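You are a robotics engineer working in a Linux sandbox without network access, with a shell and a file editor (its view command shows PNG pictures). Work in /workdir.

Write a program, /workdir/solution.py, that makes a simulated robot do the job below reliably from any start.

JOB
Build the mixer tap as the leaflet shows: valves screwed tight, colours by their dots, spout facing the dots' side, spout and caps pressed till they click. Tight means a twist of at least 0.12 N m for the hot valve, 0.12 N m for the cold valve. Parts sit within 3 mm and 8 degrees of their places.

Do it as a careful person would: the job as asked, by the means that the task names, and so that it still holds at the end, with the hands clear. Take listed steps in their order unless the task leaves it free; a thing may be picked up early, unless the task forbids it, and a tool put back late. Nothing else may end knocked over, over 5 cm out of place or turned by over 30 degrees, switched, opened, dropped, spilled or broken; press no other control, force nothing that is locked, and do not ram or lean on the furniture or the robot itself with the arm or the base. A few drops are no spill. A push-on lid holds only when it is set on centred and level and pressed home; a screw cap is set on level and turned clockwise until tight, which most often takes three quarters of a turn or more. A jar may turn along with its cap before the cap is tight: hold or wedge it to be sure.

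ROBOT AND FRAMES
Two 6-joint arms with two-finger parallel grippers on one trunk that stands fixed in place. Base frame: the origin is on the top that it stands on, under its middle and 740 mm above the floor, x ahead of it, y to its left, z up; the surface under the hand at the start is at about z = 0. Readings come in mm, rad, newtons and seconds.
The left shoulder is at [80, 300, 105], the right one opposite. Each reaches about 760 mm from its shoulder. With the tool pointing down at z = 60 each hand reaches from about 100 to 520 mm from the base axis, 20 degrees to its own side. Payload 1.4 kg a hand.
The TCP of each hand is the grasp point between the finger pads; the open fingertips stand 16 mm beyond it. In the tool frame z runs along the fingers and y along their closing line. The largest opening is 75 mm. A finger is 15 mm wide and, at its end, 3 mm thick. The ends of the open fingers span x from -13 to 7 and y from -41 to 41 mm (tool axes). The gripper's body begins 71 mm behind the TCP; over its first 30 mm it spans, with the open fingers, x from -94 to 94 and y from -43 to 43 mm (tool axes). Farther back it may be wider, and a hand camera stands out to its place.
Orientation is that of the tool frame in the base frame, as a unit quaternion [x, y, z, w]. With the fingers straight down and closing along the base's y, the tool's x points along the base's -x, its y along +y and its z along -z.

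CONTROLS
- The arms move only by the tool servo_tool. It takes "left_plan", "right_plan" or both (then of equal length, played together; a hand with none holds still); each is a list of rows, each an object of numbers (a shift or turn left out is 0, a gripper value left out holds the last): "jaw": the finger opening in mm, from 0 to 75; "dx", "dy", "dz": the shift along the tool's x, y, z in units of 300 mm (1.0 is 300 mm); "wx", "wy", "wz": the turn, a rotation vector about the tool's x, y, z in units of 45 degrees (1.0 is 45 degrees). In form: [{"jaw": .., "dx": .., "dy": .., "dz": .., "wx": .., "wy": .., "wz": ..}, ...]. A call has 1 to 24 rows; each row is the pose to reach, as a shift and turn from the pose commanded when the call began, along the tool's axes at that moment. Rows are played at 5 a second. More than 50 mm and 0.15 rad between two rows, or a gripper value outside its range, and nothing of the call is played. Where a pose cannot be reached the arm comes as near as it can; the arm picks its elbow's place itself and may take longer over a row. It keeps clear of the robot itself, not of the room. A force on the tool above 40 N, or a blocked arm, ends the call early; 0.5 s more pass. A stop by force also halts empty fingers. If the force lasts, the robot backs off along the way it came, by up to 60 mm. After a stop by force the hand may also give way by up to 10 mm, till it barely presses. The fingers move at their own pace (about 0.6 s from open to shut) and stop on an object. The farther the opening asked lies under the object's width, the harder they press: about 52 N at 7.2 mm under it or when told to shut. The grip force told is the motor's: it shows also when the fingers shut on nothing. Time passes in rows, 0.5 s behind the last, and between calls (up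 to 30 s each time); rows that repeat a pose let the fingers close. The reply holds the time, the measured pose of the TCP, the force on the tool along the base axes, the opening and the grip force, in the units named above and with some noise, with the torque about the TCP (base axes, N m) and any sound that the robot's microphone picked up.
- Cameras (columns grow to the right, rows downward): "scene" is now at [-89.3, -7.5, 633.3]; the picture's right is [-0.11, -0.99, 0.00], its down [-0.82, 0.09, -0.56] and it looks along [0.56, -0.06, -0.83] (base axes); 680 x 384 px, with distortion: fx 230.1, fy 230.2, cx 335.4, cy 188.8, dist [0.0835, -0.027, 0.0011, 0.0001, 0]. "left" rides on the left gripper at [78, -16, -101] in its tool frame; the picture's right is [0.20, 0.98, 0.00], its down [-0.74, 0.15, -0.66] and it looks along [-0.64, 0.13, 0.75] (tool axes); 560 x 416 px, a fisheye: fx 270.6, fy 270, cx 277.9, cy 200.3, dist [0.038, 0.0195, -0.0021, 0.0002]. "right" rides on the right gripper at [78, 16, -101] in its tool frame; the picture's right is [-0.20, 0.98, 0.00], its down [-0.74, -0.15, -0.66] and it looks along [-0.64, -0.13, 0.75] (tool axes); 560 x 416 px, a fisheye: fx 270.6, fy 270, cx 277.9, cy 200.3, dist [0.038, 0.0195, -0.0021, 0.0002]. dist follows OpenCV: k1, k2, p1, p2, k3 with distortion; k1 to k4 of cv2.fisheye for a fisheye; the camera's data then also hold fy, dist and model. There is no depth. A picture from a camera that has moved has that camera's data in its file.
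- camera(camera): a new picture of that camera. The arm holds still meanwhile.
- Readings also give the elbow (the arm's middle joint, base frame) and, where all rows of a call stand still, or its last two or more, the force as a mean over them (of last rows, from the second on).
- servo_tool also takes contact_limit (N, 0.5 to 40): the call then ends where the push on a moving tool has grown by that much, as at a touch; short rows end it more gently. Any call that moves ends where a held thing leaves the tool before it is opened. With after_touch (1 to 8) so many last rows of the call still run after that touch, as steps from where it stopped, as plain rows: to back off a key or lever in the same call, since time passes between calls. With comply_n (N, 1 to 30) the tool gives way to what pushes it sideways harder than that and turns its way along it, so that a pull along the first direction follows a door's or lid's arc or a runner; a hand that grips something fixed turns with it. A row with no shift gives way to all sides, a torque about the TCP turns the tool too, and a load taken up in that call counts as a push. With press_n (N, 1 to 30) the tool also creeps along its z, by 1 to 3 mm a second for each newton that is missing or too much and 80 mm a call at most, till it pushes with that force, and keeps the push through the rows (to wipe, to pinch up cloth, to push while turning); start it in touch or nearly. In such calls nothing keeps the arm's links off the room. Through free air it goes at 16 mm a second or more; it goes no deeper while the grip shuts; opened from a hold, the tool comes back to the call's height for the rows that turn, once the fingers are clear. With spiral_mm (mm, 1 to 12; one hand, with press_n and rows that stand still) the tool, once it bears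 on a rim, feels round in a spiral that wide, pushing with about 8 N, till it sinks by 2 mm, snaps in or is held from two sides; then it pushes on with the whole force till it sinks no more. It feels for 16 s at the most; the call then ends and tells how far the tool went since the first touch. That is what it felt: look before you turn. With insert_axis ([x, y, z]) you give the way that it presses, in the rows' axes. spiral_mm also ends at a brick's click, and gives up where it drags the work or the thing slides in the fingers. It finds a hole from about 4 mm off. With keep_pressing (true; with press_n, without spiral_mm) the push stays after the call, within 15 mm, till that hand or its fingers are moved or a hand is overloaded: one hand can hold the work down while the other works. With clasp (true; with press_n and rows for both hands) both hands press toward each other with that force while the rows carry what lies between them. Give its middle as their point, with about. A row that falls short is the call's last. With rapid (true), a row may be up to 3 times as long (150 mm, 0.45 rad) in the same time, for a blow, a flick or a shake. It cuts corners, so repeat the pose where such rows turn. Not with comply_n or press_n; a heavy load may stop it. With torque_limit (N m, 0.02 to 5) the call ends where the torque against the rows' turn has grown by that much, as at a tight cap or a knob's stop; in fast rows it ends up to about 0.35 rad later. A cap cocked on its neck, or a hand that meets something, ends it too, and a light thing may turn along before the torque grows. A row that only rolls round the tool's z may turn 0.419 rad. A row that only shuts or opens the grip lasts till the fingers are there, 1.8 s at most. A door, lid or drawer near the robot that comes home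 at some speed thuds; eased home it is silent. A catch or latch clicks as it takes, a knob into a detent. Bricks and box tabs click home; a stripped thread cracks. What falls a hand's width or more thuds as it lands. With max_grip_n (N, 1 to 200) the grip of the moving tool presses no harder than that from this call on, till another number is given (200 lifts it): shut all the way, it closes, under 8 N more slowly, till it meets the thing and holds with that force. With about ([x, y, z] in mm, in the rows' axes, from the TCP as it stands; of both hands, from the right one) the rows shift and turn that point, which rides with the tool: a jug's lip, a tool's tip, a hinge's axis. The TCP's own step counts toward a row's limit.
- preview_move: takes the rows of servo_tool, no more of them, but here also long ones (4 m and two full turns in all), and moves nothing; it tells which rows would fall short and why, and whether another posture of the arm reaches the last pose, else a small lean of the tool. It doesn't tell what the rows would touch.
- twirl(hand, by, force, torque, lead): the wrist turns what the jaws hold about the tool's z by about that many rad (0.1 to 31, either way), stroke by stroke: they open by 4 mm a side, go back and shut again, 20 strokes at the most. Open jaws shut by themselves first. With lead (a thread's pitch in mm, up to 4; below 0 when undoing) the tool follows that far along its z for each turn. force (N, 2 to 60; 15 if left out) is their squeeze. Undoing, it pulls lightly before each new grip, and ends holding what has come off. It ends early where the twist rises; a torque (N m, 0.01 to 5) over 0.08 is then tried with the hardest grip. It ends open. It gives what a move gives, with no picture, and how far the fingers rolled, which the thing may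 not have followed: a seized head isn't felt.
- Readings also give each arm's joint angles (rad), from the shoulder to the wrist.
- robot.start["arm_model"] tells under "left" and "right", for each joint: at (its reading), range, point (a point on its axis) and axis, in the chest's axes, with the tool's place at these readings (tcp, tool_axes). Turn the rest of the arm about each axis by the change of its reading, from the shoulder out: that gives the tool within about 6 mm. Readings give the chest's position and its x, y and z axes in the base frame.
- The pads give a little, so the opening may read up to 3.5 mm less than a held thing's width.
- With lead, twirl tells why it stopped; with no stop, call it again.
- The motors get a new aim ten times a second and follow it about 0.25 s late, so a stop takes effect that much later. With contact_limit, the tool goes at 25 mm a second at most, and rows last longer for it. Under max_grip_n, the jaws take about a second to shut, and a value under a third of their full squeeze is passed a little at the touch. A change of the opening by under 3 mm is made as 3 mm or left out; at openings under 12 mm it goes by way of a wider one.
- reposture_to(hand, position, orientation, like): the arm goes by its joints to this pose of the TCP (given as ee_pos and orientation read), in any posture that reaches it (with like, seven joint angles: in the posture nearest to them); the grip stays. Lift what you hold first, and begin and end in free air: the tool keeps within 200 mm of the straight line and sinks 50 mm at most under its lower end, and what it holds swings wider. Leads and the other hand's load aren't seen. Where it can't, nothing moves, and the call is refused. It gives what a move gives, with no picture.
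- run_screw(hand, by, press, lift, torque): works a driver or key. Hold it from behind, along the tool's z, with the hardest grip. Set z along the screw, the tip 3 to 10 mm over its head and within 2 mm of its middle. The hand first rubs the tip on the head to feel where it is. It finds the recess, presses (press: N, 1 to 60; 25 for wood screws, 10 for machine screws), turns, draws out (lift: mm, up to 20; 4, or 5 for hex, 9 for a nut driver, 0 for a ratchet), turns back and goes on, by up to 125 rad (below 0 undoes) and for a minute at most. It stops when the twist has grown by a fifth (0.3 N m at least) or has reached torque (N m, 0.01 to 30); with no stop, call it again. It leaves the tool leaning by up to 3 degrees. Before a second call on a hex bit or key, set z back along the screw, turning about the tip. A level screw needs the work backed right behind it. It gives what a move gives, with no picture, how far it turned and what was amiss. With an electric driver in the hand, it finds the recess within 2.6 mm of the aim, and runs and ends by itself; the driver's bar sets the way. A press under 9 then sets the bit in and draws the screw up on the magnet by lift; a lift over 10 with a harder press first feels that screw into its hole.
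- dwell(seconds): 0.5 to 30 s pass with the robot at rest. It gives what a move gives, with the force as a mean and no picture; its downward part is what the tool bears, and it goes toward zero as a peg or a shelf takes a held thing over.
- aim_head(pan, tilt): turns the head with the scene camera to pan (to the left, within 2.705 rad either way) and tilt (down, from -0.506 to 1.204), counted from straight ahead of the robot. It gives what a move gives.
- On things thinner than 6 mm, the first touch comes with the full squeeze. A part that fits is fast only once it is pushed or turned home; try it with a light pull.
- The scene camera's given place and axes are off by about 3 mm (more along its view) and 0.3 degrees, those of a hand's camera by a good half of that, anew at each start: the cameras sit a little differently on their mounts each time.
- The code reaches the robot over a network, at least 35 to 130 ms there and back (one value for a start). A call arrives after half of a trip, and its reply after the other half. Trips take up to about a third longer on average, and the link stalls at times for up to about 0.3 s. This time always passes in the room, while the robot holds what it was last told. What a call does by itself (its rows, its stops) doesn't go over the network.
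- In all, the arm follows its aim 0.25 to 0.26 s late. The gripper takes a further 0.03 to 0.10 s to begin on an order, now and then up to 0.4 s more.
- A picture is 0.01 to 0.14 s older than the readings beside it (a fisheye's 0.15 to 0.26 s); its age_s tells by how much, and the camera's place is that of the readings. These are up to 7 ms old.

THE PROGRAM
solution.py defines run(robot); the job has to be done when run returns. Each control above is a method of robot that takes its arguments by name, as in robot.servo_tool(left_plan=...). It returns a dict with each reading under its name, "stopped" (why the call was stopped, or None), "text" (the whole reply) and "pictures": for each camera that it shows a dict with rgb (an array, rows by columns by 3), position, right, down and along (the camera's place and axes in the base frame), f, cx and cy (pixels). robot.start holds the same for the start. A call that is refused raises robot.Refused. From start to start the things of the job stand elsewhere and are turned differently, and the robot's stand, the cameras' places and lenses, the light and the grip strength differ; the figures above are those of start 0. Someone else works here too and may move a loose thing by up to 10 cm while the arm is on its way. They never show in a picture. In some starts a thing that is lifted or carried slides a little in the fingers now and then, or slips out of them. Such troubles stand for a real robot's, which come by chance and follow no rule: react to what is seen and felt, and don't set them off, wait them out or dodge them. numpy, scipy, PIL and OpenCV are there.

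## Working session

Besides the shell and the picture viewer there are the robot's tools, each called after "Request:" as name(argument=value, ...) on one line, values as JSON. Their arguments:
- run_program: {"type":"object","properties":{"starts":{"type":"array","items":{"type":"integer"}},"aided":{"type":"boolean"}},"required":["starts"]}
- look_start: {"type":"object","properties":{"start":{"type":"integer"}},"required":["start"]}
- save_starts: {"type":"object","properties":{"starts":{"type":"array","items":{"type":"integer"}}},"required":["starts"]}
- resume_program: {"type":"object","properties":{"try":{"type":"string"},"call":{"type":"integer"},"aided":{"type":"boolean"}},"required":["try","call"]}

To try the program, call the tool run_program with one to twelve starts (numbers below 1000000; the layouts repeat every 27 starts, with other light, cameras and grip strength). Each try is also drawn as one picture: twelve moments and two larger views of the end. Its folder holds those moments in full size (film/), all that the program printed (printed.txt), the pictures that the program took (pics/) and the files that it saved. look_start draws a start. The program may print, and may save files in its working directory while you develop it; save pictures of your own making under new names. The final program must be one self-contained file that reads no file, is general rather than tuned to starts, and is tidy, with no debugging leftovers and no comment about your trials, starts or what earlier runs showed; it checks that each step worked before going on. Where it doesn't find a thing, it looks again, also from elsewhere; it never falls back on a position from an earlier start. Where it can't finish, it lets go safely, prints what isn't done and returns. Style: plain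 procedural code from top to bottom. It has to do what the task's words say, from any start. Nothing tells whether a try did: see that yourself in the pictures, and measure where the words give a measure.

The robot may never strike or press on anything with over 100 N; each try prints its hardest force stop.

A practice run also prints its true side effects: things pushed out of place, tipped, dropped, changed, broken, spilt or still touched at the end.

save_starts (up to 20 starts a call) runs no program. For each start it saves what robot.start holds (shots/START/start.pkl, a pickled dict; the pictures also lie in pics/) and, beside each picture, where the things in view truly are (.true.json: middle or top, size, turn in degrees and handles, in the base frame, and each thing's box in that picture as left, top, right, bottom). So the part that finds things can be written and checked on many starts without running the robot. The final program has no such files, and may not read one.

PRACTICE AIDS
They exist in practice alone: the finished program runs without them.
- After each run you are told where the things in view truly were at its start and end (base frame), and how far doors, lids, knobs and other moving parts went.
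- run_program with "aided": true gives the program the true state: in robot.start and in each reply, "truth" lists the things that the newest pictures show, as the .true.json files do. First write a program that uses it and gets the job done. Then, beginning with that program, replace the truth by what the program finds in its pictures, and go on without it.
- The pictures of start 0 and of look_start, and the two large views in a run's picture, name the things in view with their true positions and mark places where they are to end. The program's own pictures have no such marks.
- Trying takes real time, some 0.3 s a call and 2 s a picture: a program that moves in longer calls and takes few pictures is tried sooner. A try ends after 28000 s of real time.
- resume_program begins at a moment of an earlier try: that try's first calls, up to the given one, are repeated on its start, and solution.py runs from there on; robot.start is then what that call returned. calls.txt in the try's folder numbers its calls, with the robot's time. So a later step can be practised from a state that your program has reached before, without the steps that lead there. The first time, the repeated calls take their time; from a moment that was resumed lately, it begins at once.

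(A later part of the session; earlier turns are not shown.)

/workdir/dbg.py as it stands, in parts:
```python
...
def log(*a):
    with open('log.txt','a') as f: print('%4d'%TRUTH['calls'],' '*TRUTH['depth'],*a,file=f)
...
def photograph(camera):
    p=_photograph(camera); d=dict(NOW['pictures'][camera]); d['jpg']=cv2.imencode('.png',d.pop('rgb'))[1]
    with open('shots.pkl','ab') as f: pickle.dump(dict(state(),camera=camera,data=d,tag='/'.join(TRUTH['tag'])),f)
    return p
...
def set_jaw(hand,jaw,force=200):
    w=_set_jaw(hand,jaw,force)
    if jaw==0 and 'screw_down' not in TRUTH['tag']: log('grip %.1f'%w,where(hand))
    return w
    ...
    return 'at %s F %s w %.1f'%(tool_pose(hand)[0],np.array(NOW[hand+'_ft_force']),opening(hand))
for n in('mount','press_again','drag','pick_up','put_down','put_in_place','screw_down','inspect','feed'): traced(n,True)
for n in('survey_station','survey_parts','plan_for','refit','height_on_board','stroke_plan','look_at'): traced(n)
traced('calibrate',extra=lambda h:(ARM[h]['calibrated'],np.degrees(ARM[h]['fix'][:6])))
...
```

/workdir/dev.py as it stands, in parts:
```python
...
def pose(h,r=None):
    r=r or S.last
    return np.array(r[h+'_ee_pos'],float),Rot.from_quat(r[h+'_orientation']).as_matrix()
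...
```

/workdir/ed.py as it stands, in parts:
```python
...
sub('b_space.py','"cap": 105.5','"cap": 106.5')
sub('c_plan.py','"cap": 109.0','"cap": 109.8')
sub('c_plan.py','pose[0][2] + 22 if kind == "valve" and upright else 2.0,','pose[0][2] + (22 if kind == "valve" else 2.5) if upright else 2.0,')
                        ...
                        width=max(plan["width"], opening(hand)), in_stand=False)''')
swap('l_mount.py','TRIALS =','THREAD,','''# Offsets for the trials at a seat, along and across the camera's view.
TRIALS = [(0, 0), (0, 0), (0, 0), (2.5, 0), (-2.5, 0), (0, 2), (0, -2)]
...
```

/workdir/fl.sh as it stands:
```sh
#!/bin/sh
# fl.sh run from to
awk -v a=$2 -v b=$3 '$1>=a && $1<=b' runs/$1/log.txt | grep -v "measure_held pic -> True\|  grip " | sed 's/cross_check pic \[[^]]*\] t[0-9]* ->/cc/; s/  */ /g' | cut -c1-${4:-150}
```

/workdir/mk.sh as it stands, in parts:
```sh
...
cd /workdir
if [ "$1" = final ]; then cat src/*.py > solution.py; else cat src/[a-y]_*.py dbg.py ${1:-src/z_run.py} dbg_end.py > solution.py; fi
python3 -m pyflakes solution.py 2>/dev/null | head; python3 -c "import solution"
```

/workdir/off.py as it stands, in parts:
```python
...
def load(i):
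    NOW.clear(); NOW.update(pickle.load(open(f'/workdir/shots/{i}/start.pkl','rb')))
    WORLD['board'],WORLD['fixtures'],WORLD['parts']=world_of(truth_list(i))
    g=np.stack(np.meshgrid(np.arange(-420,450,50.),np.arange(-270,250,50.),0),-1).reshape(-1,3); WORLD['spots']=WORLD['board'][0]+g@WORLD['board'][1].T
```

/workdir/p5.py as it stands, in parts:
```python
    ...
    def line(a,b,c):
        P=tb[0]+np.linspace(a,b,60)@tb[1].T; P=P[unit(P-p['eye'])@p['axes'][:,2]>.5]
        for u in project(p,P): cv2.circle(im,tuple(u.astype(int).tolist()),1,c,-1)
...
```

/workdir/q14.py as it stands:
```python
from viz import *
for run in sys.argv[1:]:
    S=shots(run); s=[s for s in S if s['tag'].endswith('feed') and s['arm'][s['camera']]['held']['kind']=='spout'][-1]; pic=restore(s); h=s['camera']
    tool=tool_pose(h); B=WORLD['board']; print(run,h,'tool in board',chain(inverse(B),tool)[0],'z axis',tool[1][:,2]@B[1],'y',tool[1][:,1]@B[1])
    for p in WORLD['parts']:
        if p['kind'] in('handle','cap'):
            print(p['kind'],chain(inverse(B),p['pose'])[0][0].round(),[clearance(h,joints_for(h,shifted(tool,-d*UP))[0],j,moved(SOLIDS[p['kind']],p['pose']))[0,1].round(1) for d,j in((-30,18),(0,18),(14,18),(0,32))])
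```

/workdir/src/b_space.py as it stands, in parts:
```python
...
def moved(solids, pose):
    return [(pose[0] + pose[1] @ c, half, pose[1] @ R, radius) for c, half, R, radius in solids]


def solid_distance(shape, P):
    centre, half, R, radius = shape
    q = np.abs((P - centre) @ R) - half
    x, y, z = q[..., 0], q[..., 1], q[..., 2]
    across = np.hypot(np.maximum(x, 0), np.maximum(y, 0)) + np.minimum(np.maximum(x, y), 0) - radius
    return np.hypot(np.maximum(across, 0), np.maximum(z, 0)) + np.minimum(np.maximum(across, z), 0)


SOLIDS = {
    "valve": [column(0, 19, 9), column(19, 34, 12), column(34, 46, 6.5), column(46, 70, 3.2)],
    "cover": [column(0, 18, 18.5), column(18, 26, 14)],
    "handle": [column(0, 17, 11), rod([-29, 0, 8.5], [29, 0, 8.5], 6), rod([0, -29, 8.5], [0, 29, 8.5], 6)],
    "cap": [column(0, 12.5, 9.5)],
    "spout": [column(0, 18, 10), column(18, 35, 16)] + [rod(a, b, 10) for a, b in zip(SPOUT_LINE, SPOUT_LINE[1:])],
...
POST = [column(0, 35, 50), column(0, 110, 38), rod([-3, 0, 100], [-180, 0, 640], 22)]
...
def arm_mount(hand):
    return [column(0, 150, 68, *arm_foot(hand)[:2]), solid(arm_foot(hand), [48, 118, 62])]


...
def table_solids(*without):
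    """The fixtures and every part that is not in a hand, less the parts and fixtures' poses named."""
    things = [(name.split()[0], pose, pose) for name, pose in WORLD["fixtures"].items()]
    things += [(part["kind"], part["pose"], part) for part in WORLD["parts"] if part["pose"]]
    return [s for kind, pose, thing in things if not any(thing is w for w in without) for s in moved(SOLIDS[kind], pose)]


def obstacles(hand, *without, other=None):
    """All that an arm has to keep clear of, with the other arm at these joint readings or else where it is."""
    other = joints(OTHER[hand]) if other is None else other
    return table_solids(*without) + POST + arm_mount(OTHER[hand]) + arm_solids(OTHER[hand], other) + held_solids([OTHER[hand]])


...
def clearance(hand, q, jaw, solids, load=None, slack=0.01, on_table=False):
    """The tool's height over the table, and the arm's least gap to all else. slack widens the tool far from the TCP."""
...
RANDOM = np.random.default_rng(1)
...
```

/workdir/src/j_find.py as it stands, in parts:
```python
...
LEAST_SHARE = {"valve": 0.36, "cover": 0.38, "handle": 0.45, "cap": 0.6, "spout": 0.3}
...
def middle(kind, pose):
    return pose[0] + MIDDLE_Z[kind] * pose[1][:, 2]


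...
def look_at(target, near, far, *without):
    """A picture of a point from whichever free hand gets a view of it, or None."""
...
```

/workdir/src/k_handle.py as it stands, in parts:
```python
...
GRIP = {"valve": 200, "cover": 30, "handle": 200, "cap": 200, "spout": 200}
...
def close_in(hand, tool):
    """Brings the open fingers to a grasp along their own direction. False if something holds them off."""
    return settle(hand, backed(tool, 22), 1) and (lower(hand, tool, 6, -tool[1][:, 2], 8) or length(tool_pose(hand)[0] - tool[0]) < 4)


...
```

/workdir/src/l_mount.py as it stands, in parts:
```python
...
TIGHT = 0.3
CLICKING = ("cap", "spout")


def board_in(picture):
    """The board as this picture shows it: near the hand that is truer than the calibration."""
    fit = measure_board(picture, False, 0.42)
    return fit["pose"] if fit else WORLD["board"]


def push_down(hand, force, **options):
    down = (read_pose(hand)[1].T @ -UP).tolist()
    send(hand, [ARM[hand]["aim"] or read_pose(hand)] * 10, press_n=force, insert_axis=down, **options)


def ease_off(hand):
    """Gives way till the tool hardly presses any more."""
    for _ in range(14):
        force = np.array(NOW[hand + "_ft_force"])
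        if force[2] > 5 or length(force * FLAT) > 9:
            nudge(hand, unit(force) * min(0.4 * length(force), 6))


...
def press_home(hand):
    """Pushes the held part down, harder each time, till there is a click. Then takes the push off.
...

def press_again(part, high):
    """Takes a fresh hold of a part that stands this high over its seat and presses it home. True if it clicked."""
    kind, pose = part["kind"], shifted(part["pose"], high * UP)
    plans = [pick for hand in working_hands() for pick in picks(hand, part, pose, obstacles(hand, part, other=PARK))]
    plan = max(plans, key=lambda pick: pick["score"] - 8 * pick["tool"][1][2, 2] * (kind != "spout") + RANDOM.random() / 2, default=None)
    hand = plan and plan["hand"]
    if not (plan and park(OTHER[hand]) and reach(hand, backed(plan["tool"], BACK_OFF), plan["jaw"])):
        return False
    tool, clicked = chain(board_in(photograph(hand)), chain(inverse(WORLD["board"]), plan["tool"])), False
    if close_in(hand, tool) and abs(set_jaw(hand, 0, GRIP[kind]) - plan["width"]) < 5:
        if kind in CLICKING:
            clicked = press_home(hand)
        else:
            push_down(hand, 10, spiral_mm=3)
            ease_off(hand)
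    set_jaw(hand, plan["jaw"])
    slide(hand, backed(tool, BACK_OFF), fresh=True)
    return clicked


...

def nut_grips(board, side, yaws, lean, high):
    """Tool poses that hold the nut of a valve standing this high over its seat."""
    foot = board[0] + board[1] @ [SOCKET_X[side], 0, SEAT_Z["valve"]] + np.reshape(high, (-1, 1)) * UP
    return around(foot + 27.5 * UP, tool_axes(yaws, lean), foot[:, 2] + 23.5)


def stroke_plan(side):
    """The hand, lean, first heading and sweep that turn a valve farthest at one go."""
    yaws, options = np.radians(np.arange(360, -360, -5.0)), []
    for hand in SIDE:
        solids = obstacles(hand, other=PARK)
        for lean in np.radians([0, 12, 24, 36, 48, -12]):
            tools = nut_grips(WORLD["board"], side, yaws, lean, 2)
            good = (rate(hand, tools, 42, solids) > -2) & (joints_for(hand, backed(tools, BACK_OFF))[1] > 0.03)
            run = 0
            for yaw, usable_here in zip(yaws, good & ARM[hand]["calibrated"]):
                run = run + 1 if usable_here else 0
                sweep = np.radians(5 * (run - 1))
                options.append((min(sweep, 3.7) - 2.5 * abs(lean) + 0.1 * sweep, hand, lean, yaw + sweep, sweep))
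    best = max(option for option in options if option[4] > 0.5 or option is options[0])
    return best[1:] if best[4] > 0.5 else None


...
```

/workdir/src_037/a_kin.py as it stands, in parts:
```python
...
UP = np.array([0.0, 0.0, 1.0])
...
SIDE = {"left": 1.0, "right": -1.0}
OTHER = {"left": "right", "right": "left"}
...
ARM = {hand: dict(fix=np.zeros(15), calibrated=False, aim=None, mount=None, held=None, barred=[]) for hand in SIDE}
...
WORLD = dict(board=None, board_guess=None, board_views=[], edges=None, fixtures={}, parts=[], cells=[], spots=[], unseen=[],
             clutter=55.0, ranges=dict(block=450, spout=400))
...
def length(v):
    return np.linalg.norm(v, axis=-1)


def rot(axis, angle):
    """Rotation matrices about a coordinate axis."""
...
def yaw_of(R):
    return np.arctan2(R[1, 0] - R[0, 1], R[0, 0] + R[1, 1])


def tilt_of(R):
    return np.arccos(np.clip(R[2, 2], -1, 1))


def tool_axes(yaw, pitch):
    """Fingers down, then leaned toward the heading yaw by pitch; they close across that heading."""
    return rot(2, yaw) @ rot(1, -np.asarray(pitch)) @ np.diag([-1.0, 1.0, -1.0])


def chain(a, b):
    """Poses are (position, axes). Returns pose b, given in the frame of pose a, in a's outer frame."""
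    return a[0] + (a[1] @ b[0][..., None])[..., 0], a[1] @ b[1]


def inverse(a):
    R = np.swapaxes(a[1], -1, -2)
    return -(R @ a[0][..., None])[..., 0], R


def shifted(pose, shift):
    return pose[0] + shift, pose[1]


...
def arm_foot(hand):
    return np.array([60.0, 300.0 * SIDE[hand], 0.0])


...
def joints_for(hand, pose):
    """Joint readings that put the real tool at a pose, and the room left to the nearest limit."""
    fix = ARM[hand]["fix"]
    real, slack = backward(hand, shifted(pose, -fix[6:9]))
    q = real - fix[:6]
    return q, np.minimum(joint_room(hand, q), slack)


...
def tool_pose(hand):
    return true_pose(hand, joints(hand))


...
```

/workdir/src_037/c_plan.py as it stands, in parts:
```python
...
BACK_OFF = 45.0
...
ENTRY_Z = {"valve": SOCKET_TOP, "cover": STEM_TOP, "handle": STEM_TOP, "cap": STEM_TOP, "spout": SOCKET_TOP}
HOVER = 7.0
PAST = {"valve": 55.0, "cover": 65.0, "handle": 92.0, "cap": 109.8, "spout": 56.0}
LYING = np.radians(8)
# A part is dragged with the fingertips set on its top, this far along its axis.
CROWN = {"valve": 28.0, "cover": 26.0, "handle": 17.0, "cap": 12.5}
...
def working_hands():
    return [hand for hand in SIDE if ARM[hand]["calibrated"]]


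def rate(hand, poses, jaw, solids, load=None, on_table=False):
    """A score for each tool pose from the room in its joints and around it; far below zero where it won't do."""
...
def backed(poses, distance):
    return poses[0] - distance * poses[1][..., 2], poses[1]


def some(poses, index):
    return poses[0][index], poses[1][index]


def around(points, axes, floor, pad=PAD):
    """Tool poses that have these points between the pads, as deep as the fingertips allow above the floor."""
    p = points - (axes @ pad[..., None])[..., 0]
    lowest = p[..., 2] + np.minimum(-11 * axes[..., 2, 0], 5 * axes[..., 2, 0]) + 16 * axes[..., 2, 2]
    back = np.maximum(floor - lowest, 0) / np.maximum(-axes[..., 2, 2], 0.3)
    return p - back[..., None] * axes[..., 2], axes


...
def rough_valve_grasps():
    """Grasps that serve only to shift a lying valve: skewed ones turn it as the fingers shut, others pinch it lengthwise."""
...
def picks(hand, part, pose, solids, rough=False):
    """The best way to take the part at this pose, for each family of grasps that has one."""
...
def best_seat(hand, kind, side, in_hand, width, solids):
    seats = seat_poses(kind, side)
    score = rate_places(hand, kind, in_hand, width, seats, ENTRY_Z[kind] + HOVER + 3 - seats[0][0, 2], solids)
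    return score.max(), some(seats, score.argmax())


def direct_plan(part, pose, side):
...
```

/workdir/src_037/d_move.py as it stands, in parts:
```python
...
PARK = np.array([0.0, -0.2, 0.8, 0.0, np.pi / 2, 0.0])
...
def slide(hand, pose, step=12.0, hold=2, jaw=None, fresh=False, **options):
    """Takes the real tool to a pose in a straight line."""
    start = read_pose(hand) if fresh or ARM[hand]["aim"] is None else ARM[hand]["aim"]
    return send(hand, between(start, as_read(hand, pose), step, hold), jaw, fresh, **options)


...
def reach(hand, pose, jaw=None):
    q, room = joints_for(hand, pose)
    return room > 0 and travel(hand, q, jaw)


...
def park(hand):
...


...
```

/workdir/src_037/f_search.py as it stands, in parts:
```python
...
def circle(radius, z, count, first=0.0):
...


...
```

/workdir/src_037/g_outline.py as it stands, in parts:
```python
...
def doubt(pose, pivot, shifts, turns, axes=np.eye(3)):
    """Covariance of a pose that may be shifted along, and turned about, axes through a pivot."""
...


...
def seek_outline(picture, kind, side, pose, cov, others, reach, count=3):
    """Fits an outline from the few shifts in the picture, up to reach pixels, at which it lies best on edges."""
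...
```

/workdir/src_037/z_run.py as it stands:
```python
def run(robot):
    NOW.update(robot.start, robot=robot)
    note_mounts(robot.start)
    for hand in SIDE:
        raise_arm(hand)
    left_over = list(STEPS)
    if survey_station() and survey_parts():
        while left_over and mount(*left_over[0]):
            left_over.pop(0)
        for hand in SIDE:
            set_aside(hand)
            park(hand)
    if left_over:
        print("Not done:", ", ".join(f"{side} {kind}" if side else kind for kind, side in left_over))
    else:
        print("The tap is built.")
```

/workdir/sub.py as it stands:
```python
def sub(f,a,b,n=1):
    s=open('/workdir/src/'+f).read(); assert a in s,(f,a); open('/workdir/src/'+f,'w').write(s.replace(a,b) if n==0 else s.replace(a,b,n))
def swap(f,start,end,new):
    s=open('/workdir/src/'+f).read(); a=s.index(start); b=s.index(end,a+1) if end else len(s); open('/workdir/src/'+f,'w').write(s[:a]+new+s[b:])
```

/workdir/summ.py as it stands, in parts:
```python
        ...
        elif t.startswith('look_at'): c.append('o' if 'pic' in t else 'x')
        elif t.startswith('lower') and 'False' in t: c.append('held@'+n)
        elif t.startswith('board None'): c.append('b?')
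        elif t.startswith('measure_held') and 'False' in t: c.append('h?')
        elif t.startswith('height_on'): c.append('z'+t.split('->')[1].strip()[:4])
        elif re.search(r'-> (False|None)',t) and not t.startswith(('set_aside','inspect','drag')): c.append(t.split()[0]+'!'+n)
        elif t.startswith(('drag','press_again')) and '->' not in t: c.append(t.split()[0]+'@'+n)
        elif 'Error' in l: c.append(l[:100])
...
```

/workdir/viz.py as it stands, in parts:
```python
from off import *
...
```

```bash
cd /workdir; cat > ed1.py <<'E'
from sub import *
swap('l_mount.py','def press_again','def nut_grips','''def release(plan):
    set_jaw(plan["hand"], plan["jaw"])
    slide(plan["hand"], backed(tool_pose(plan["hand"]), BACK_OFF), fresh=True)


def take_again(part, pose):
    """Takes a fresh hold of a part that stands on the board at this pose. Returns the grasp, or None."""
    kind = part["kind"]
    plans = [pick for hand in working_hands() for pick in picks(hand, part, pose, obstacles(hand, part, other=PARK))]
    plan = max(plans, key=lambda pick: pick["score"] - 8 * pick["tool"][1][2, 2] * (kind != "spout") + RANDOM.random() / 2, default=None)
    hand = plan and plan["hand"]
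    if not (plan and park(OTHER[hand]) and reach(hand, backed(plan["tool"], BACK_OFF), plan["jaw"])):
        return None
    tool = chain(board_in(photograph(hand)), chain(inverse(WORLD["board"]), plan["tool"]))
    if close_in(hand, tool) and abs(set_jaw(hand, 0, GRIP[kind]) - plan["width"]) < 5:
        return plan
    release(plan)
    return None


def press_again(part, high):
    """Presses a part home that stands this high over its seat. True if it clicked."""
    plan, clicked = take_again(part, shifted(part["pose"], high * UP)), False
    if plan:
        if part["kind"] in CLICKING:
            clicked = press_home(plan["hand"])
        else:
            push_down(plan["hand"], 10, spiral_mm=3)
            ease_off(plan["hand"])
        release(plan)
    return clicked


def off_seat(picture, part, turns=(0,)):
    """How far over its seat a picture shows a part, and how far turned; None if it doesn't show there."""
    kind, board = part["kind"], board_in(picture)
    seat = chain(board, chain(inverse(WORLD["board"]), part["pose"]))
    others = table_solids(part, WORLD["board"]) + moved(SOLIDS["board"], board)
    cov = doubt(seat, seat[0], [0.4, 0.4, 5], [0.5, 0.5, 5])
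    fits = [seek_outline(picture, kind, part["side"], (seat[0], rot(2, angle) @ seat[1]), cov, others, 14) for angle in turns]
    fit = max(fits, key=lambda fit: fit["merit"])
    if fit["share"] < LEAST_SHARE[kind]:
        return None
    return (fit["pose"][0] - seat[0])[2], yaw_of(fit["pose"][1] @ seat[1].T)


def checked_height(hand, part):
    """How far over its seat a part stands, as this hand or else a view from elsewhere shows it; None if it isn't there."""
    seen = off_seat(photograph(hand), part)
    for near, far in ((150, 220), (200, 280)):
        if seen is None or seen[0] > 2.5:
            picture = look_at(middle(part["kind"], part["pose"]), near, far, part)
            seen = picture and off_seat(picture, part) or seen
    return seen and seen[0]


def square_up(part):
    """Looks at a mounted handle or spout, and turns it back if it doesn't stand square to the board."""
    foot, axes = part["pose"]
    top = foot + (axes @ [0, -45, 110] if part["kind"] == "spout" else 10 * UP)
    for _ in range(5):
        picture = look_at(top, 170, 280, part)
        seen = picture and off_seat(picture, part, np.radians(np.arange(-40, 41, 10)))
        if seen and abs(seen[1]) < SQUARE[part["kind"]]:
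            return
        plan = seen and take_again(part, (foot, rot(2, seen[1]) @ axes))
        if plan:
            back = rot(2, -seen[1])
            slide(plan["hand"], chain((foot - back @ foot, back), tool_pose(plan["hand"])), fresh=True)
            release(plan)


''')
sub('l_mount.py','CLICKING = ("cap", "spout")','CLICKING = ("cap", "spout")\nSQUARE = {"handle": np.radians(4), "spout": np.radians(2.5)}')
sub('c_plan.py','''- seats[0][0, 2], solids)
''','''- seats[0][0, 2], solids)
    if kind == "spout":
        score += np.maximum(rate(hand, shifted(chain(seats, inverse(in_hand)), -SINK * UP), width, solids), -3.5) / 2 + 0.4
''')
sub('c_plan.py','HOVER = 7.0\n','HOVER = 7.0\n# The hand sinks by this much while it presses the spout home.\nSINK = 20.0\n')
sub('z_run.py','''            left_over.pop(0)
''','''            left_over.pop(0)
        for part in WORLD["parts"] if not left_over else ():
            if part["seated"] and part["kind"] in SQUARE:
                square_up(part)
''')
s=open('dbg.py').read()
s=s.replace("'height_on_board'","'off_seat'").replace("'mount','press_again'","'mount','square_up','take_again','press_again'")
open('dbg.py','w').write(s)
s=open('summ.py').read()
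s=s.replace("elif t.startswith('height_on'): c.append('z'+t.split('->')[1].strip()[:4])","""elif t.startswith('off_seat'): v=t.split('->')[1].strip(' []').split(','); c.append('z'+v[0][:4]+('/%.0f'%(57.3*float(v[1])) if len(v)>1 and ('handle' in t or 'spout' in t) else ''))
        elif t.startswith('square_up') and '->' not in t: cur=[n+':sq-'+t.split()[1][:2]]; out.append(cur)
        elif t.startswith('square_up'): pass
        elif t.startswith('cross_check'): c.append('' if '-> True' in t else 'c?')
        elif t.startswith('watch'): c.append('' if '-> True' in t else 'NOWATCH')""")
s=s.replace("elif t.startswith('lower') and 'False' in t: c.append('held@'+n)","elif t.startswith('lower') and 'False' in t: c.append('held@'+n if ' 6 [' in t or l.startswith('    ') and 0 else '')\n        elif t.startswith('nudge_up'): c.append('miss@'+n)")
s=s.replace("('drag','press_again')","('drag','press_again','take_again')")
open('summ.py','w').write(s)
s=open('dbg.py').read()
s+='''_nudge=nudge
def nudge(hand,shift,*a,**k):
    if TRUTH['tag'][-1:]==['feed']: log('nudge_up')
    return _nudge(hand,shift,*a,**k)
'''
open('dbg.py','w').write(s)
s=open('mkr.sh').read()
s=s.replace("    for hand in SIDE:","    for part in WORLD['parts']:\n        if part['seated'] and part['kind'] in SQUARE: square_up(part)\n    for hand in SIDE:")
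open('mkr.sh','w').write(s)
E
python3 ed1.py; cat p2.py; ./mkr.sh 037_start7 spout None
```

```text
from off import *
from multiprocessing import Pool
def one(i):
    load(i)
    for h in SIDE: ARM[h]['calibrated']=True
    b=WORLD['board']; out=[]
    for p in WORLD['parts']:
        side=p['side'] or ('hot' if p['kind']!='spout' else None)
        c=middle(p['kind'],p['pose']); r=min(length((c-arm_foot(h))[:2]) for h in SIDE)
        d=direct_plan(p,p['pose'],side)
        if d:
            if d['score']<-2.5: out.append('%s r%d direct %.1f'%(p['kind'],r,d['score']))
            continue
        loc=(c-b[0])@b[1]
        s='%s r%d b(%d,%d)'%(p['kind'],r,loc[0],loc[1])
        for n in range(4):
            e=direct_plan(p,p['pose'],side) or detour_plan(p,side)
            s+=' [%s]'%('%sw%d %.1f e%.1f'%("~"*("spot" in e),e["width"],e["score"],e["ease"]) if e else 'NONE')
            if e and (e["score"]>-3.3 or "spot" in e and e["ease"]>-2.6): break
            t=time.time(); g=drag_plan(p)
            if not g: s+=' NODRAG'; break
            s+=' drag(%d,%d) l%d s%.1f g%.1f'%(*(g['shift']@b[1])[:2],np.degrees(np.arccos(-g['tool'][1][2,2])),g['score'],g['gain']); p['pose']=shifted(p['pose'],g['shift'])
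        out.append(s)
    return '%d: '%i+'\n    '.join(out)
if __name__=='__main__':
    with Pool(2) as P:
        for l in P.imap(one,map(int,sys.argv[1:]) if sys.argv[1:] else range(27)): print(l,flush=True)
 499  mount spout None
```

Request:
resume_program(try="037_start7", call=499, aided=true)

```text
start 7: the program ran to its end; ended at 1241 s after 137 calls; force stops 0; side effects: none; picture: runs/040_start7/film.png
truly, at the start (base frame, mm): valve cover middle [546.0, 352.0, 13.0], turned 39.0 degrees; cross handle middle [340.0, 347.0, 9.0], turned 10.0 degrees; valve cover middle [164.0, 55.0, 13.0], turned -168.0 degrees; cross handle middle [163.0, -133.0, 9.0], turned -10.0 degrees; hot valve middle [492.0, 102.0, 11.0], turned -169.0 degrees; index cap middle [15.0, -106.0, 6.0], turned 7.0 degrees; cold valve middle [478.0, 380.0, 11.0], turned -156.0 degrees; index cap middle [465.0, 462.0, 6.0], turned -87.0 degrees; spout middle [260.0, -104.0, 88.0], turned -135.0 degrees; tap leaflet middle [591.0, -66.0, 133.0], turned -135.0 degrees
truly, at the end (base frame, mm): valve cover middle [379.0, 166.0, 75.0], turned 8.0 degrees; cross handle middle [378.0, 166.0, 97.0], turned -43.0 degrees; valve cover middle [272.0, 61.0, 75.0], turned -153.0 degrees; cross handle middle [272.0, 60.0, 97.0], turned 46.0 degrees; index cap middle [378.0, 166.0, 113.0], turned 96.0 degrees; index cap middle [272.0, 60.0, 113.0], turned -102.0 degrees; spout middle [294.0, 142.0, 123.0], turned -132.0 degrees
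[]
```

```bash
cd /workdir; ./fl.sh 040_start7 499 999; python3 q14.py 040_start7
```

```text
 499 parts [' spout [ 291.6 -131.8 6.6] t0']
 499 mount spout None
 499 plan_for [ spout [ 291.6 -131.8 6.6] t0] None -> [ spout [ 291.6 -131.8 6.6] t0, plan right w18 j44 s-0.9 tool [ 291.5 -139.3 72.5] lean 59] 
 499 pick_up spout [ 291.6 -131.8 6.6] t0 plan right w18 j44 s-0.9 tool [ 291.5 -139.3 72.5] lean 59
 504 refit pic spout [ 287.1 -129.4 6.4] t0 -> True 
 509 lower right [ 287.1 -136.3 71.7] t120 6 [-0. -0.9 0.5] 8 -> True at [ 286.9 -136.6 71.9] F [ 1.9 -1.6 -0.5] w 44.2
 513 pick_up -> True 
 513 put_in_place right None
 513 feed right [ 0. 0. 43.] t0
 517 watch right -> True eye [ 57.4 -212.9 270. ]
 518 board fit 0.63/68 [-1.3 -0.2 0.1] foot [ 1.7 0.8 70.9]
 519 board fit 0.78/155 [1.4 0.1 0. ] 
 519 cc True foot [ 5.1 2.9 71.8] tilt 0.6 true [([294.0, 138.0, 149.0], -135.0, 1)]
 521 board fit 0.64/64 [-1.8 0.8 0.5] foot [-0. 1.5 67.9]
 522 board fit 0.80/158 [1.5 0.1 0.2] 
 522 cc True foot [ 1.1 2.1 68.1] tilt 0.9 true [([297.0, 143.0, 145.0], -135.0, 1)]
 528 lower right [329. 111.8 124.2] t120 -> False at [328. 113.3 126.2] F [-2.2 -5.9 3.5] w 18.2
 535 lower right [329.1 112. 105.2] t120 3 -> False at [328.2 116.4 112.7] F [-2.5 -7.1 10.4] w 18.2
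 537 board fit 0.54/59 [-2.5 1.4 -2.6] foot [-0.6 -1.4 48.8]
 538 board fit 0.79/145 [ 1.2 -0. -0. ] 
 538 cc True foot [-0.6 -1.7 48.6] tilt 2.9 true [([296.0, 147.0, 127.0], -133.0, 4)]
 538 feed -> True 
 539 press_home right
 540 PRESS 10 at [328.2 116.5 112.5] F [-2.9 -9.7 7.9] w 18.2 []
 542 PRESS 16 at [326.9 115.3 106.9] F [ -4. -12. 15.5] w 18.2 []
 544 PRESS 23 at [325.4 114.9 101.6] F [ -2.9 -11.6 21.2] w 18.2 []
 546 PRESS 29 at [322.8 114.5 95.8] F [ -4.1 -17.5 27.9] w 18.5 ['heard: snap']
 546 SOUND heard: snap
 555 press_home -> True at [328.5 110.5 105.5] F [0.8 4.6 4.4] w 18.2
 558 board fit 0.43/45 [-0.7 0.5 -1. ] 
 558 off_seat pic spout [328.1 113.8 43. ] t0 -> [-3.10, -0.06] 
 558 put_in_place -> True 
 558 mount -> True 
 558 square_up spout [328.1 113.8 43. ] t0
 563 look_at [296.2 145.5 153. ] 170 280 spout [328.1 113.8 43. ] t0 -> pic 
 563 board fit 0.77/153 [-0.1 -0.9 -0.3] 
 563 off_seat pic spout [328.1 113.8 43. ] t0 [-0.7 -0.5 -0.3 -0.2 0. 0.2 0.3 0.5 0.7] -> [-1.64, 0.05] 
 563 take_again spout [328.1 113.8 43. ] t0 [328.1 113.8 43. ] t0
 568 board fit 0.43/52 [-0.6 1.1 -0.9] 
 575 lower right [331.5 108.5 91.1] t120 6 [ 0.5 -0.7 0.5] 8 -> True at [331.4 108.6 92.2] F [-1.9 -1.8 -0.7] w 44.2
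 576 take_again -> plan right w18 j44 s-0.8 tool [332.2 107.4 91.9] lean 59 
 584 look_at [296.2 145.5 153. ] 170 280 spout [328.1 113.8 43. ] t0 -> pic 
 584 board fit 0.84/167 [0.9 0.2 1.3] 
 584 off_seat pic spout [328.1 113.8 43. ] t0 [-0.7 -0.5 -0.3 -0.2 0. 0.2 0.3 0.5 0.7] -> [-1.61, 0.04] 
 584 take_again spout [328.1 113.8 43. ] t0 [328.1 113.8 43. ] t0
 589 board fit 0.80/108 [-3.6 1.7 -2.2] 
 597 lower right [326.6 111.7 95.2] t119 6 [ 0.5 -0.7 0.5] 8 -> True at [326.1 111.9 94.6] F [3.4 0.5 0. ] w 44.2
 598 take_again -> plan right w18 j44 s-0.8 tool [330.6 109.9 97.1] lean 59 
 606 look_at [296.2 145.5 153. ] 170 280 spout [328.1 113.8 43. ] t0 -> pic 
 606 board fit 0.85/176 [-0.5 -0.3 -0.7] 
 606 off_seat pic spout [328.1 113.8 43. ] t0 [-0.7 -0.5 -0.3 -0.2 0. 0.2 0.3 0.5 0.7] -> [-1.30, 0.05] 
 606 take_again spout [328.1 113.8 43. ] t0 [328.1 113.8 43. ] t0
 611 board fit 0.52/59 [-3.1 -0.2 -1.1] 
 617 lower right [329.4 107.4 107.8] t120 6 [ 0.5 -0.7 0.5] 8 -> True at [328.8 107.9 106.4] F [3.1 1.7 0.7] w 44.2
 618 take_again -> plan right w18 j44 s-0.8 tool [332.3 107.4 108.9] lean 59 
 626 look_at [296.2 145.5 153. ] 170 280 spout [328.1 113.8 43. ] t0 -> pic 
 626 board fit 0.79/159 [-0.5 -0.8 -0.9] 
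 626 off_seat pic spout [328.1 113.8 43. ] t0 [-0.7 -0.5 -0.3 -0.2 0. 0.2 0.3 0.5 0.7] -> [-2.04, 0.04] 
 626 square_up -> None 
 626 square_up handle [380.9 167. 88.5] t0
 629 look_at [380.9 167. 98.5] 170 280 handle [380.9 167. 88.5] t0 -> pic 
 629 board fit 0.75/80 [-0.8 1.2 0.3] 
 629 off_seat pic handle [380.9 167. 88.5] t0 [-0.7 -0.5 -0.3 -0.2 0. 0.2 0.3 0.5 0.7] -> [-1.39, 0.02] 
 629 square_up -> None 
 629 square_up handle [275.3 60.5 88.5] t0
 632 look_at [275.3 60.5 98.5] 170 280 handle [275.3 60.5 88.5] t0 -> pic 
 632 board fit 0.81/52 [-0.6 -1.5 0.7] 
 632 off_seat pic handle [275.3 60.5 88.5] t0 [-0.7 -0.5 -0.3 -0.2 0. 0.2 0.3 0.5 0.7] -> None 
 634 look_at [275.3 60.5 98.5] 170 280 handle [275.3 60.5 88.5] t0 -> pic 
 634 board fit 0.71/152 [ 0.5 -0.1 0.7] 
 634 off_seat pic handle [275.3 60.5 88.5] t0 [-0.7 -0.5 -0.3 -0.2 0. 0.2 0.3 0.5 0.7] -> [2.86, 0.05] 
 634 square_up -> None 
 636 cpu 33.705968613
040_start7 right tool in board [ -1.92  -1.8  112.68] z axis [-0.59 -0.66 -0.46] y [ 0.74 -0.68  0.02]
handle -75.0 [np.float64(39.8), np.float64(25.8), np.float64(23.0), np.float64(20.4)]
cap 75.0 [np.float64(46.5), np.float64(22.0), np.float64(10.7), np.float64(17.8)]
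handle 75.0 [np.float64(41.5), np.float64(24.9), np.float64(13.1), np.float64(21.6)]
cap -75.0 [np.float64(48.6), np.float64(43.0), np.float64(43.0), np.float64(37.3)]
```

```bash
cd /workdir; cat > ed1.py <<'E'
from sub import *
sub('l_mount.py','''if it doesn't stand square to the board."""''','''if it doesn't stand square to the board.

    The hand turns farther each time, since the joints' play takes up some of it."""''')
sub('l_mount.py','''    for _ in range(5):
        picture = look_at(top''','''    play = 0
    for _ in range(5):
        picture = look_at(top''')
sub('l_mount.py','''            back = rot(2, -seen[1])
''','''            play += np.radians(3)
            back = rot(2, -seen[1] - np.sign(seen[1]) * play)
''')
sub('l_mount.py','"spout": np.radians(2.5)','"spout": np.radians(3)')
E
python3 ed1.py; time OMP_NUM_THREADS=1 python3 p2.py
```

```text
0: handle r713 b(-372,208) [NONE] drag(-31,-115) l66 s0.2 g1.0 [NONE] drag(31,-115) l39 s2.4 g1.5 [w57 -0.5 e-0.5]
    valve r456 b(-179,34) [~w46 -2.8 e-1.1]
    valve r502 b(-264,18) [~w46 -2.6 e-1.1]
1: valve r345 b(-176,21) [~w24 -2.2 e-0.4]
    valve r422 b(-336,-24) [~w24 -1.9 e-0.2]
2: valve r431 b(-212,18) [~w24 -2.1 e-0.2]
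    valve r588 b(-329,124) [~w46 -2.7 e-1.1]
3: cap r133 b(424,81) [~w19 -2.0 e-1.5]
    valve r505 b(-336,97) [~w46 -2.8 e-1.1]
4: valve r428 b(-96,133) [~w24 -2.5 e-0.2]
    valve r577 b(-253,132) [NONE] drag(69,39) l34 s4.9 g3.0 [~w24 -2.8 e-0.4]
5: valve r546 b(-196,133) [~w46 -3.1 e-1.3]
    valve r623 b(-311,142) [NONE] drag(11,43) l43 s1.9 g1.6 [~w46 -3.7 e-1.5]
6: valve r510 b(-140,125) [~w24 -2.8 e-0.8]
    valve r687 b(-246,268) [NONE] drag(0,-80) l56 s0.2 g1.3 [w24 -2.9 e-2.1]
7: 
8: cover r685 b(281,230) [NONE] drag(59,-103) l50 s-1.9 g0.4 [w37 -0.8 e-0.7]
    valve r361 direct -2.6
9: valve r572 direct -3.2
10: valve r501 b(-254,156) [~w24 -2.6 e-0.7]
    valve r541 b(-346,139) [~w24 -2.6 e-0.7]
11: valve r382 direct -2.9
12: valve r345 b(-157,72) [~w18 -2.7 e-1.0]
13: handle r666 b(-369,191) [NONE] drag(-31,-115) l40 s0.5 g0.6 [w57 -0.7 e-0.7]
    valve r463 b(-303,-29) [~w24 -2.2 e-0.4]
14: 
15: valve r558 b(-263,136) [~w46 -2.8 e-1.1]
16: cap r731 b(290,-8) [NONE] drag(-103,-59) l59 s2.6 g2.0 [w19 -0.5 e-0.5]
    valve r281 b(-263,42) [~w46 -2.9 e-1.0]
17: valve r466 b(-74,126) [~w24 -2.2 e-0.4]
    valve r565 b(-222,170) [~w24 -2.7 e-0.5]
18: valve r526 b(-125,172) [~w24 -2.5 e-0.5]
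    valve r593 b(-297,154) [~w46 -2.8 e-1.1]
19: valve r291 b(-158,75) [~w46 -2.8 e-1.0]
20: valve r602 b(-263,154) [~w8 -4.0 e-1.8]
    valve r359 direct -3.1
21: valve r479 b(-165,126) [~w46 -2.7 e-1.1]
22: 
23: valve r309 b(-47,112) [~w24 -2.1 e-0.2]
    valve r411 direct -2.9
24: valve r369 b(-201,34) [~w46 -2.9 e-1.0]
    valve r336 b(-217,-79) [~w24 -2.2 e-0.2]
25: valve r546 b(-159,179) [~w24 -2.8 e-0.6]
    valve r588 b(-273,165) [~w46 -2.9 e-1.1]
26: valve r454 b(-163,126) [~w46 -2.7 e-1.0]
    valve r602 b(-275,232) [~w46 -2.8 e-1.0]
real	3m15.372s
user	6m12.100s
sys	0m1.883s
```

```bash
cd /workdir; cat > q15.py <<'E'
from off import *
import cv2
ims=[]
for i in map(int,sys.argv[1:]):
    load(i); im=np.full((520,520,3),255,np.uint8)
    f=lambda p:(int(260-(p[1]-150)*.5),int(470-p[0]*.5))
    g=np.stack(np.meshgrid(np.arange(-100,940,4.),np.arange(-370,670,4.),12),-1).reshape(-1,3)
    d=np.min([solid_distance(s,g) for s in table_solids()+POST+arm_mount('left')+arm_mount('right')],0)
    for p in g[d<0]: cv2.circle(im,f(p),1,(90,90,90),-1)
    for h in SIDE: cv2.circle(im,f(arm_foot(h)),int(685*.5),(0,150,0),1)
    for p in WORLD['parts']:
        if p['kind']=='valve':
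            a,b=p['pose'][0],p['pose'][0]+70*p['pose'][1][:,2]; cv2.line(im,f(a),f(b),(0,0,255) if p['side']=='hot' else (255,0,0),2); cv2.circle(im,f(a),4,(0,180,255),-1)
            w=middle('valve',p['pose'])-arm_foot('left'); print(i,p['side'],a,'r',length(w[:2]).round(),'stem heading vs outward',np.degrees(np.arctan2(*p['pose'][1][1::-1,2])-np.arctan2(w[1],w[0])).round(),'tilt',np.degrees(tilt_of(p['pose'][1])).round())
    cv2.putText(im,str(i),(5,20),0,.7,(0,0,0),2); ims.append(im)
cv2.imwrite('v/a.png',np.hstack(ims))
E
python3 q15.py 4 5 6; sed -n 1,94p src/a_kin.py | grep -v "^$" | sed -n 8,40p
```

```text
4 hot [ 462.02 -170.13   15.87] r 589.0 stem heading vs outward 148.0 tilt 98.0
4 cold [ 578.6  -139.22   15.87] r 704.0 stem heading vs outward 45.0 tilt 98.0
5 hot [628.14 203.98  15.87] r 547.0 stem heading vs outward -147.0 tilt 98.0
5 cold [650.86 253.02  15.87] r 624.0 stem heading vs outward 25.0 tilt 98.0
6 hot [542.2  190.77  15.87] r 510.0 stem heading vs outward -61.0 tilt 98.0
6 cold [750.08 155.93  15.87] r 687.0 stem heading vs outward -120.0 tilt 98.0
SIDE = {"left": 1.0, "right": -1.0}
OTHER = {"left": "right", "right": "left"}
# Per hand: calibration, commanded pose, camera mount, the part it holds and postures it could not get to.
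ARM = {hand: dict(fix=np.zeros(15), calibrated=False, aim=None, mount=None, held=None, barred=[]) for hand in SIDE}
# The robot, its newest readings, and what is known of the table.
NOW = {}
WORLD = dict(board=None, board_guess=None, board_views=[], edges=None, fixtures={}, parts=[], cells=[], spots=[], unseen=[],
             clutter=55.0, ranges=dict(block=450, spout=400))
# ------------------------------------------------------------------ geometry
def unit(v):
    v = np.asarray(v, float)
    return v / (np.linalg.norm(v, axis=-1, keepdims=True) + 1e-12)
def length(v):
    return np.linalg.norm(v, axis=-1)
def rot(axis, angle):
    """Rotation matrices about a coordinate axis."""
    angle = np.asarray(angle, float)
    i, j = (axis + 1) % 3, (axis + 2) % 3
    R = np.zeros(angle.shape + (3, 3))
    R[..., axis, axis] = 1
    R[..., i, i] = R[..., j, j] = np.cos(angle)
    R[..., j, i] = np.sin(angle)
    R[..., i, j] = -np.sin(angle)
    return R
def turn(vector):
    return Rotation.from_rotvec(vector).as_matrix()
def turn_vector(R):
    return Rotation.from_matrix(R).as_rotvec()
def turn_onto(a, b):
    """The shortest rotation that takes direction a onto direction b."""
    axis = np.cross(unit(a), unit(b))
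    return turn(unit(axis + 1e-9) * np.arctan2(length(axis), unit(a) @ unit(b)))
def yaw_of(R):
```

View /workdir/v/a.png

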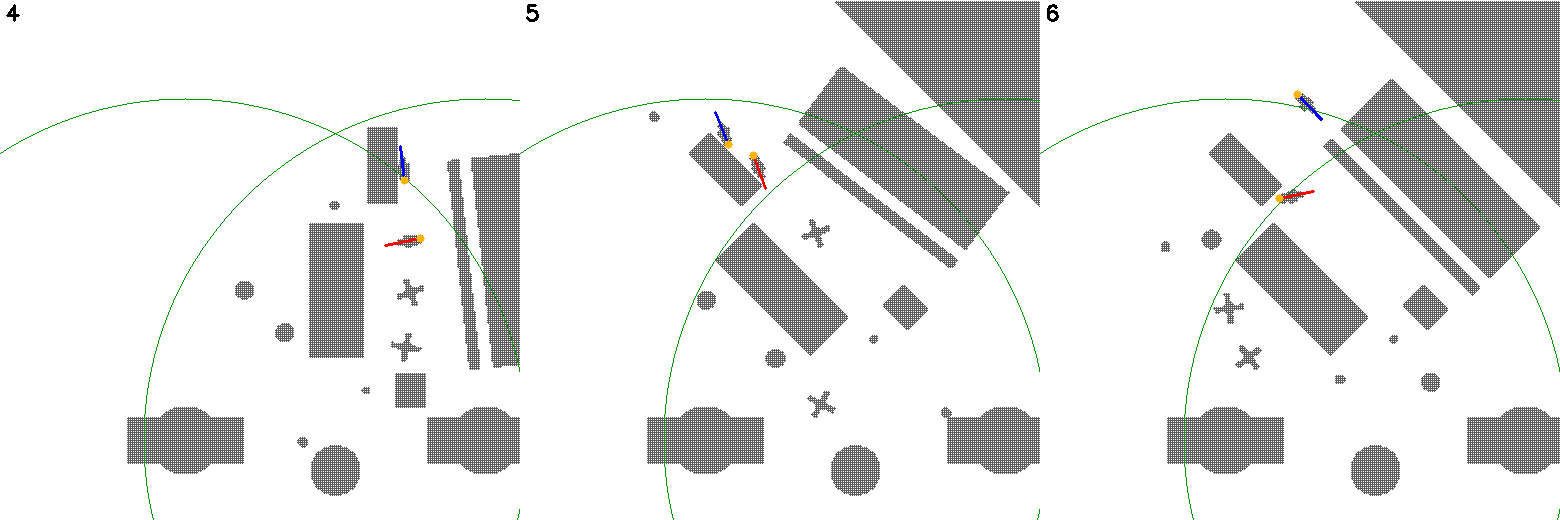

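```bash
cd /workdir; cat > q16.py <<'E'
from off import *
for i in map(int,sys.argv[1:]):
    load(i)
    for h in SIDE: ARM[h]['calibrated']=True
    part=[p for p in WORLD['parts'] if p['side']=='cold'][0]; pose=part['pose']; kind='valve'
    WORLD['parts']=[p for p in WORLD['parts'] if p['side']!='hot']
    for hand in SIDE:
        solids=obstacles(hand,part,other=PARK)+moved(SOLIDS[kind],pose)
        table=np.vstack(rough_valve_grasps()); yaw, lean, skew, roll, z, width, jaw, merit = table[:, :8].T
        points, gripped = pose[0] + z[:, None] * pose[1][:, 2], rot(2, skew) @ pose[1]
        axes = gripped @ tool_axes(yaw, lean) @ rot(2, roll); tools = around(points, axes, 2.0, table[:, 8:])
        askew = np.abs(axes[:, 2, 1]) * (roll == 0); ok=(axes[:, 2, 2] < 0.02) & (askew < .55)
        q,room=joints_for(hand,tools); k=np.nonzero(ok&(room>.012))[0]; rows=[]
        for j in k:
            g=clearance(hand,q[j],jaw[j],solids,on_table=True).min()
            if g>-2: rows.append((g,j))
        print(i,hand,len(k),len(rows))
        for g,j in sorted(rows)[::-1][:7]:
            t=some(tools,j)
            f=lambda p:'%.2f/%.0f'%(joints_for(hand,p)[1],clearance(hand,joints_for(hand,p)[0],jaw[j],solids,on_table=True).min())
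            print('  gap %.1f w%d skew %d roll %d lean %d'%(g,width[j],np.degrees(skew[j]),np.degrees(roll[j]),np.degrees(np.arccos(-t[1][2,2]))),'at',f(t),'up',[f(shifted(t,d*UP)) for d in(10,20,32)],'back',[f(backed(t,d)) for d in(9,18,30,45)])
E
OMP_NUM_THREADS=1 python3 q16.py 4 5 6
```

```text
4 left 123 0
4 right 468 8
  gap 5.0 w46 skew 0 roll 106 lean 7 at 0.04/5 up ['-0.05/6', '-0.08/7', '-0.11/12'] back ['-0.04/6', '-0.05/7', '-0.07/11', '-0.10/23']
  gap 3.9 w46 skew 0 roll 106 lean 8 at 0.08/4 up ['0.01/5', '-0.06/6', '-0.09/12'] back ['0.05/6', '0.00/7', '-0.06/12', '-0.08/20']
  gap 3.4 w34 skew 0 roll 106 lean 7 at 0.10/3 up ['0.08/7', '-0.00/12', '-0.07/19'] back ['0.10/6', '0.08/11', '0.01/18', '-0.07/25']
  gap 3.4 w34 skew 0 roll 106 lean 9 at 0.06/3 up ['-0.05/7', '-0.07/13', '-0.11/19'] back ['0.00/6', '-0.05/10', '-0.07/16', '-0.11/26']
  gap 3.4 w34 skew 0 roll 106 lean 8 at 0.10/3 up ['0.03/7', '-0.06/12', '-0.09/19'] back ['0.07/6', '0.02/11', '-0.05/17', '-0.08/27']
  gap 3.4 w34 skew 0 roll 106 lean 8 at 0.11/3 up ['0.11/7', '0.06/12', '-0.05/18'] back ['0.11/6', '0.11/11', '0.07/16', '-0.06/22']
  gap -1.3 w46 skew 0 roll 106 lean 9 at 0.10/-1 up ['0.07/3', '-0.04/5', '-0.07/12'] back ['0.09/2', '0.07/5', '0.00/9', '-0.06/14']
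5 left 326 14
  gap 2.2 w34 skew 0 roll 90 lean 44 at 0.07/2 up ['-0.01/9', '-0.06/14', '-0.09/21'] back ['0.09/2', '0.10/3', '0.11/11', '0.12/22']
  gap 1.8 w34 skew 0 roll 90 lean 47 at 0.15/2 up ['0.12/9', '0.08/16', '-0.01/25'] back ['0.17/1', '0.18/2', '0.19/10', '0.20/20']
  gap 1.4 w34 skew 0 roll 90 lean 50 at 0.21/1 up ['0.19/9', '0.17/16', '0.13/26'] back ['0.22/1', '0.23/2', '0.24/10', '0.25/19']
  gap 0.9 w34 skew 0 roll 90 lean 53 at 0.26/1 up ['0.24/8', '0.22/16', '0.20/26'] back ['0.27/0', '0.28/2', '0.29/9', '0.30/18']
  gap 0.2 w24 skew -45 roll 0 lean 37 at 0.18/0 up ['0.15/2', '0.12/5', '0.06/12'] back ['0.20/-0', '0.22/-1', '0.25/0', '0.27/12']
  gap -0.6 w46 skew 0 roll 90 lean 47 at 0.09/-1 up ['0.05/7', '-0.05/14', '-0.07/20'] back ['0.11/0', '0.13/1', '0.14/6', '0.15/16']
  gap -0.9 w46 skew 0 roll 90 lean 50 at 0.17/-1 up ['0.14/7', '0.11/14', '0.06/24'] back ['0.18/-0', '0.19/0', '0.21/5', '0.22/15']
5 right 0 0
6 left 125 1
  gap -1.1 w8 skew -45 roll 0 lean 45 at 0.04/-1 up ['-0.05/1', '-0.06/8', '-0.09/11'] back ['0.12/4', '0.17/8', '0.22/11', '0.27/15']
6 right 0 0
```

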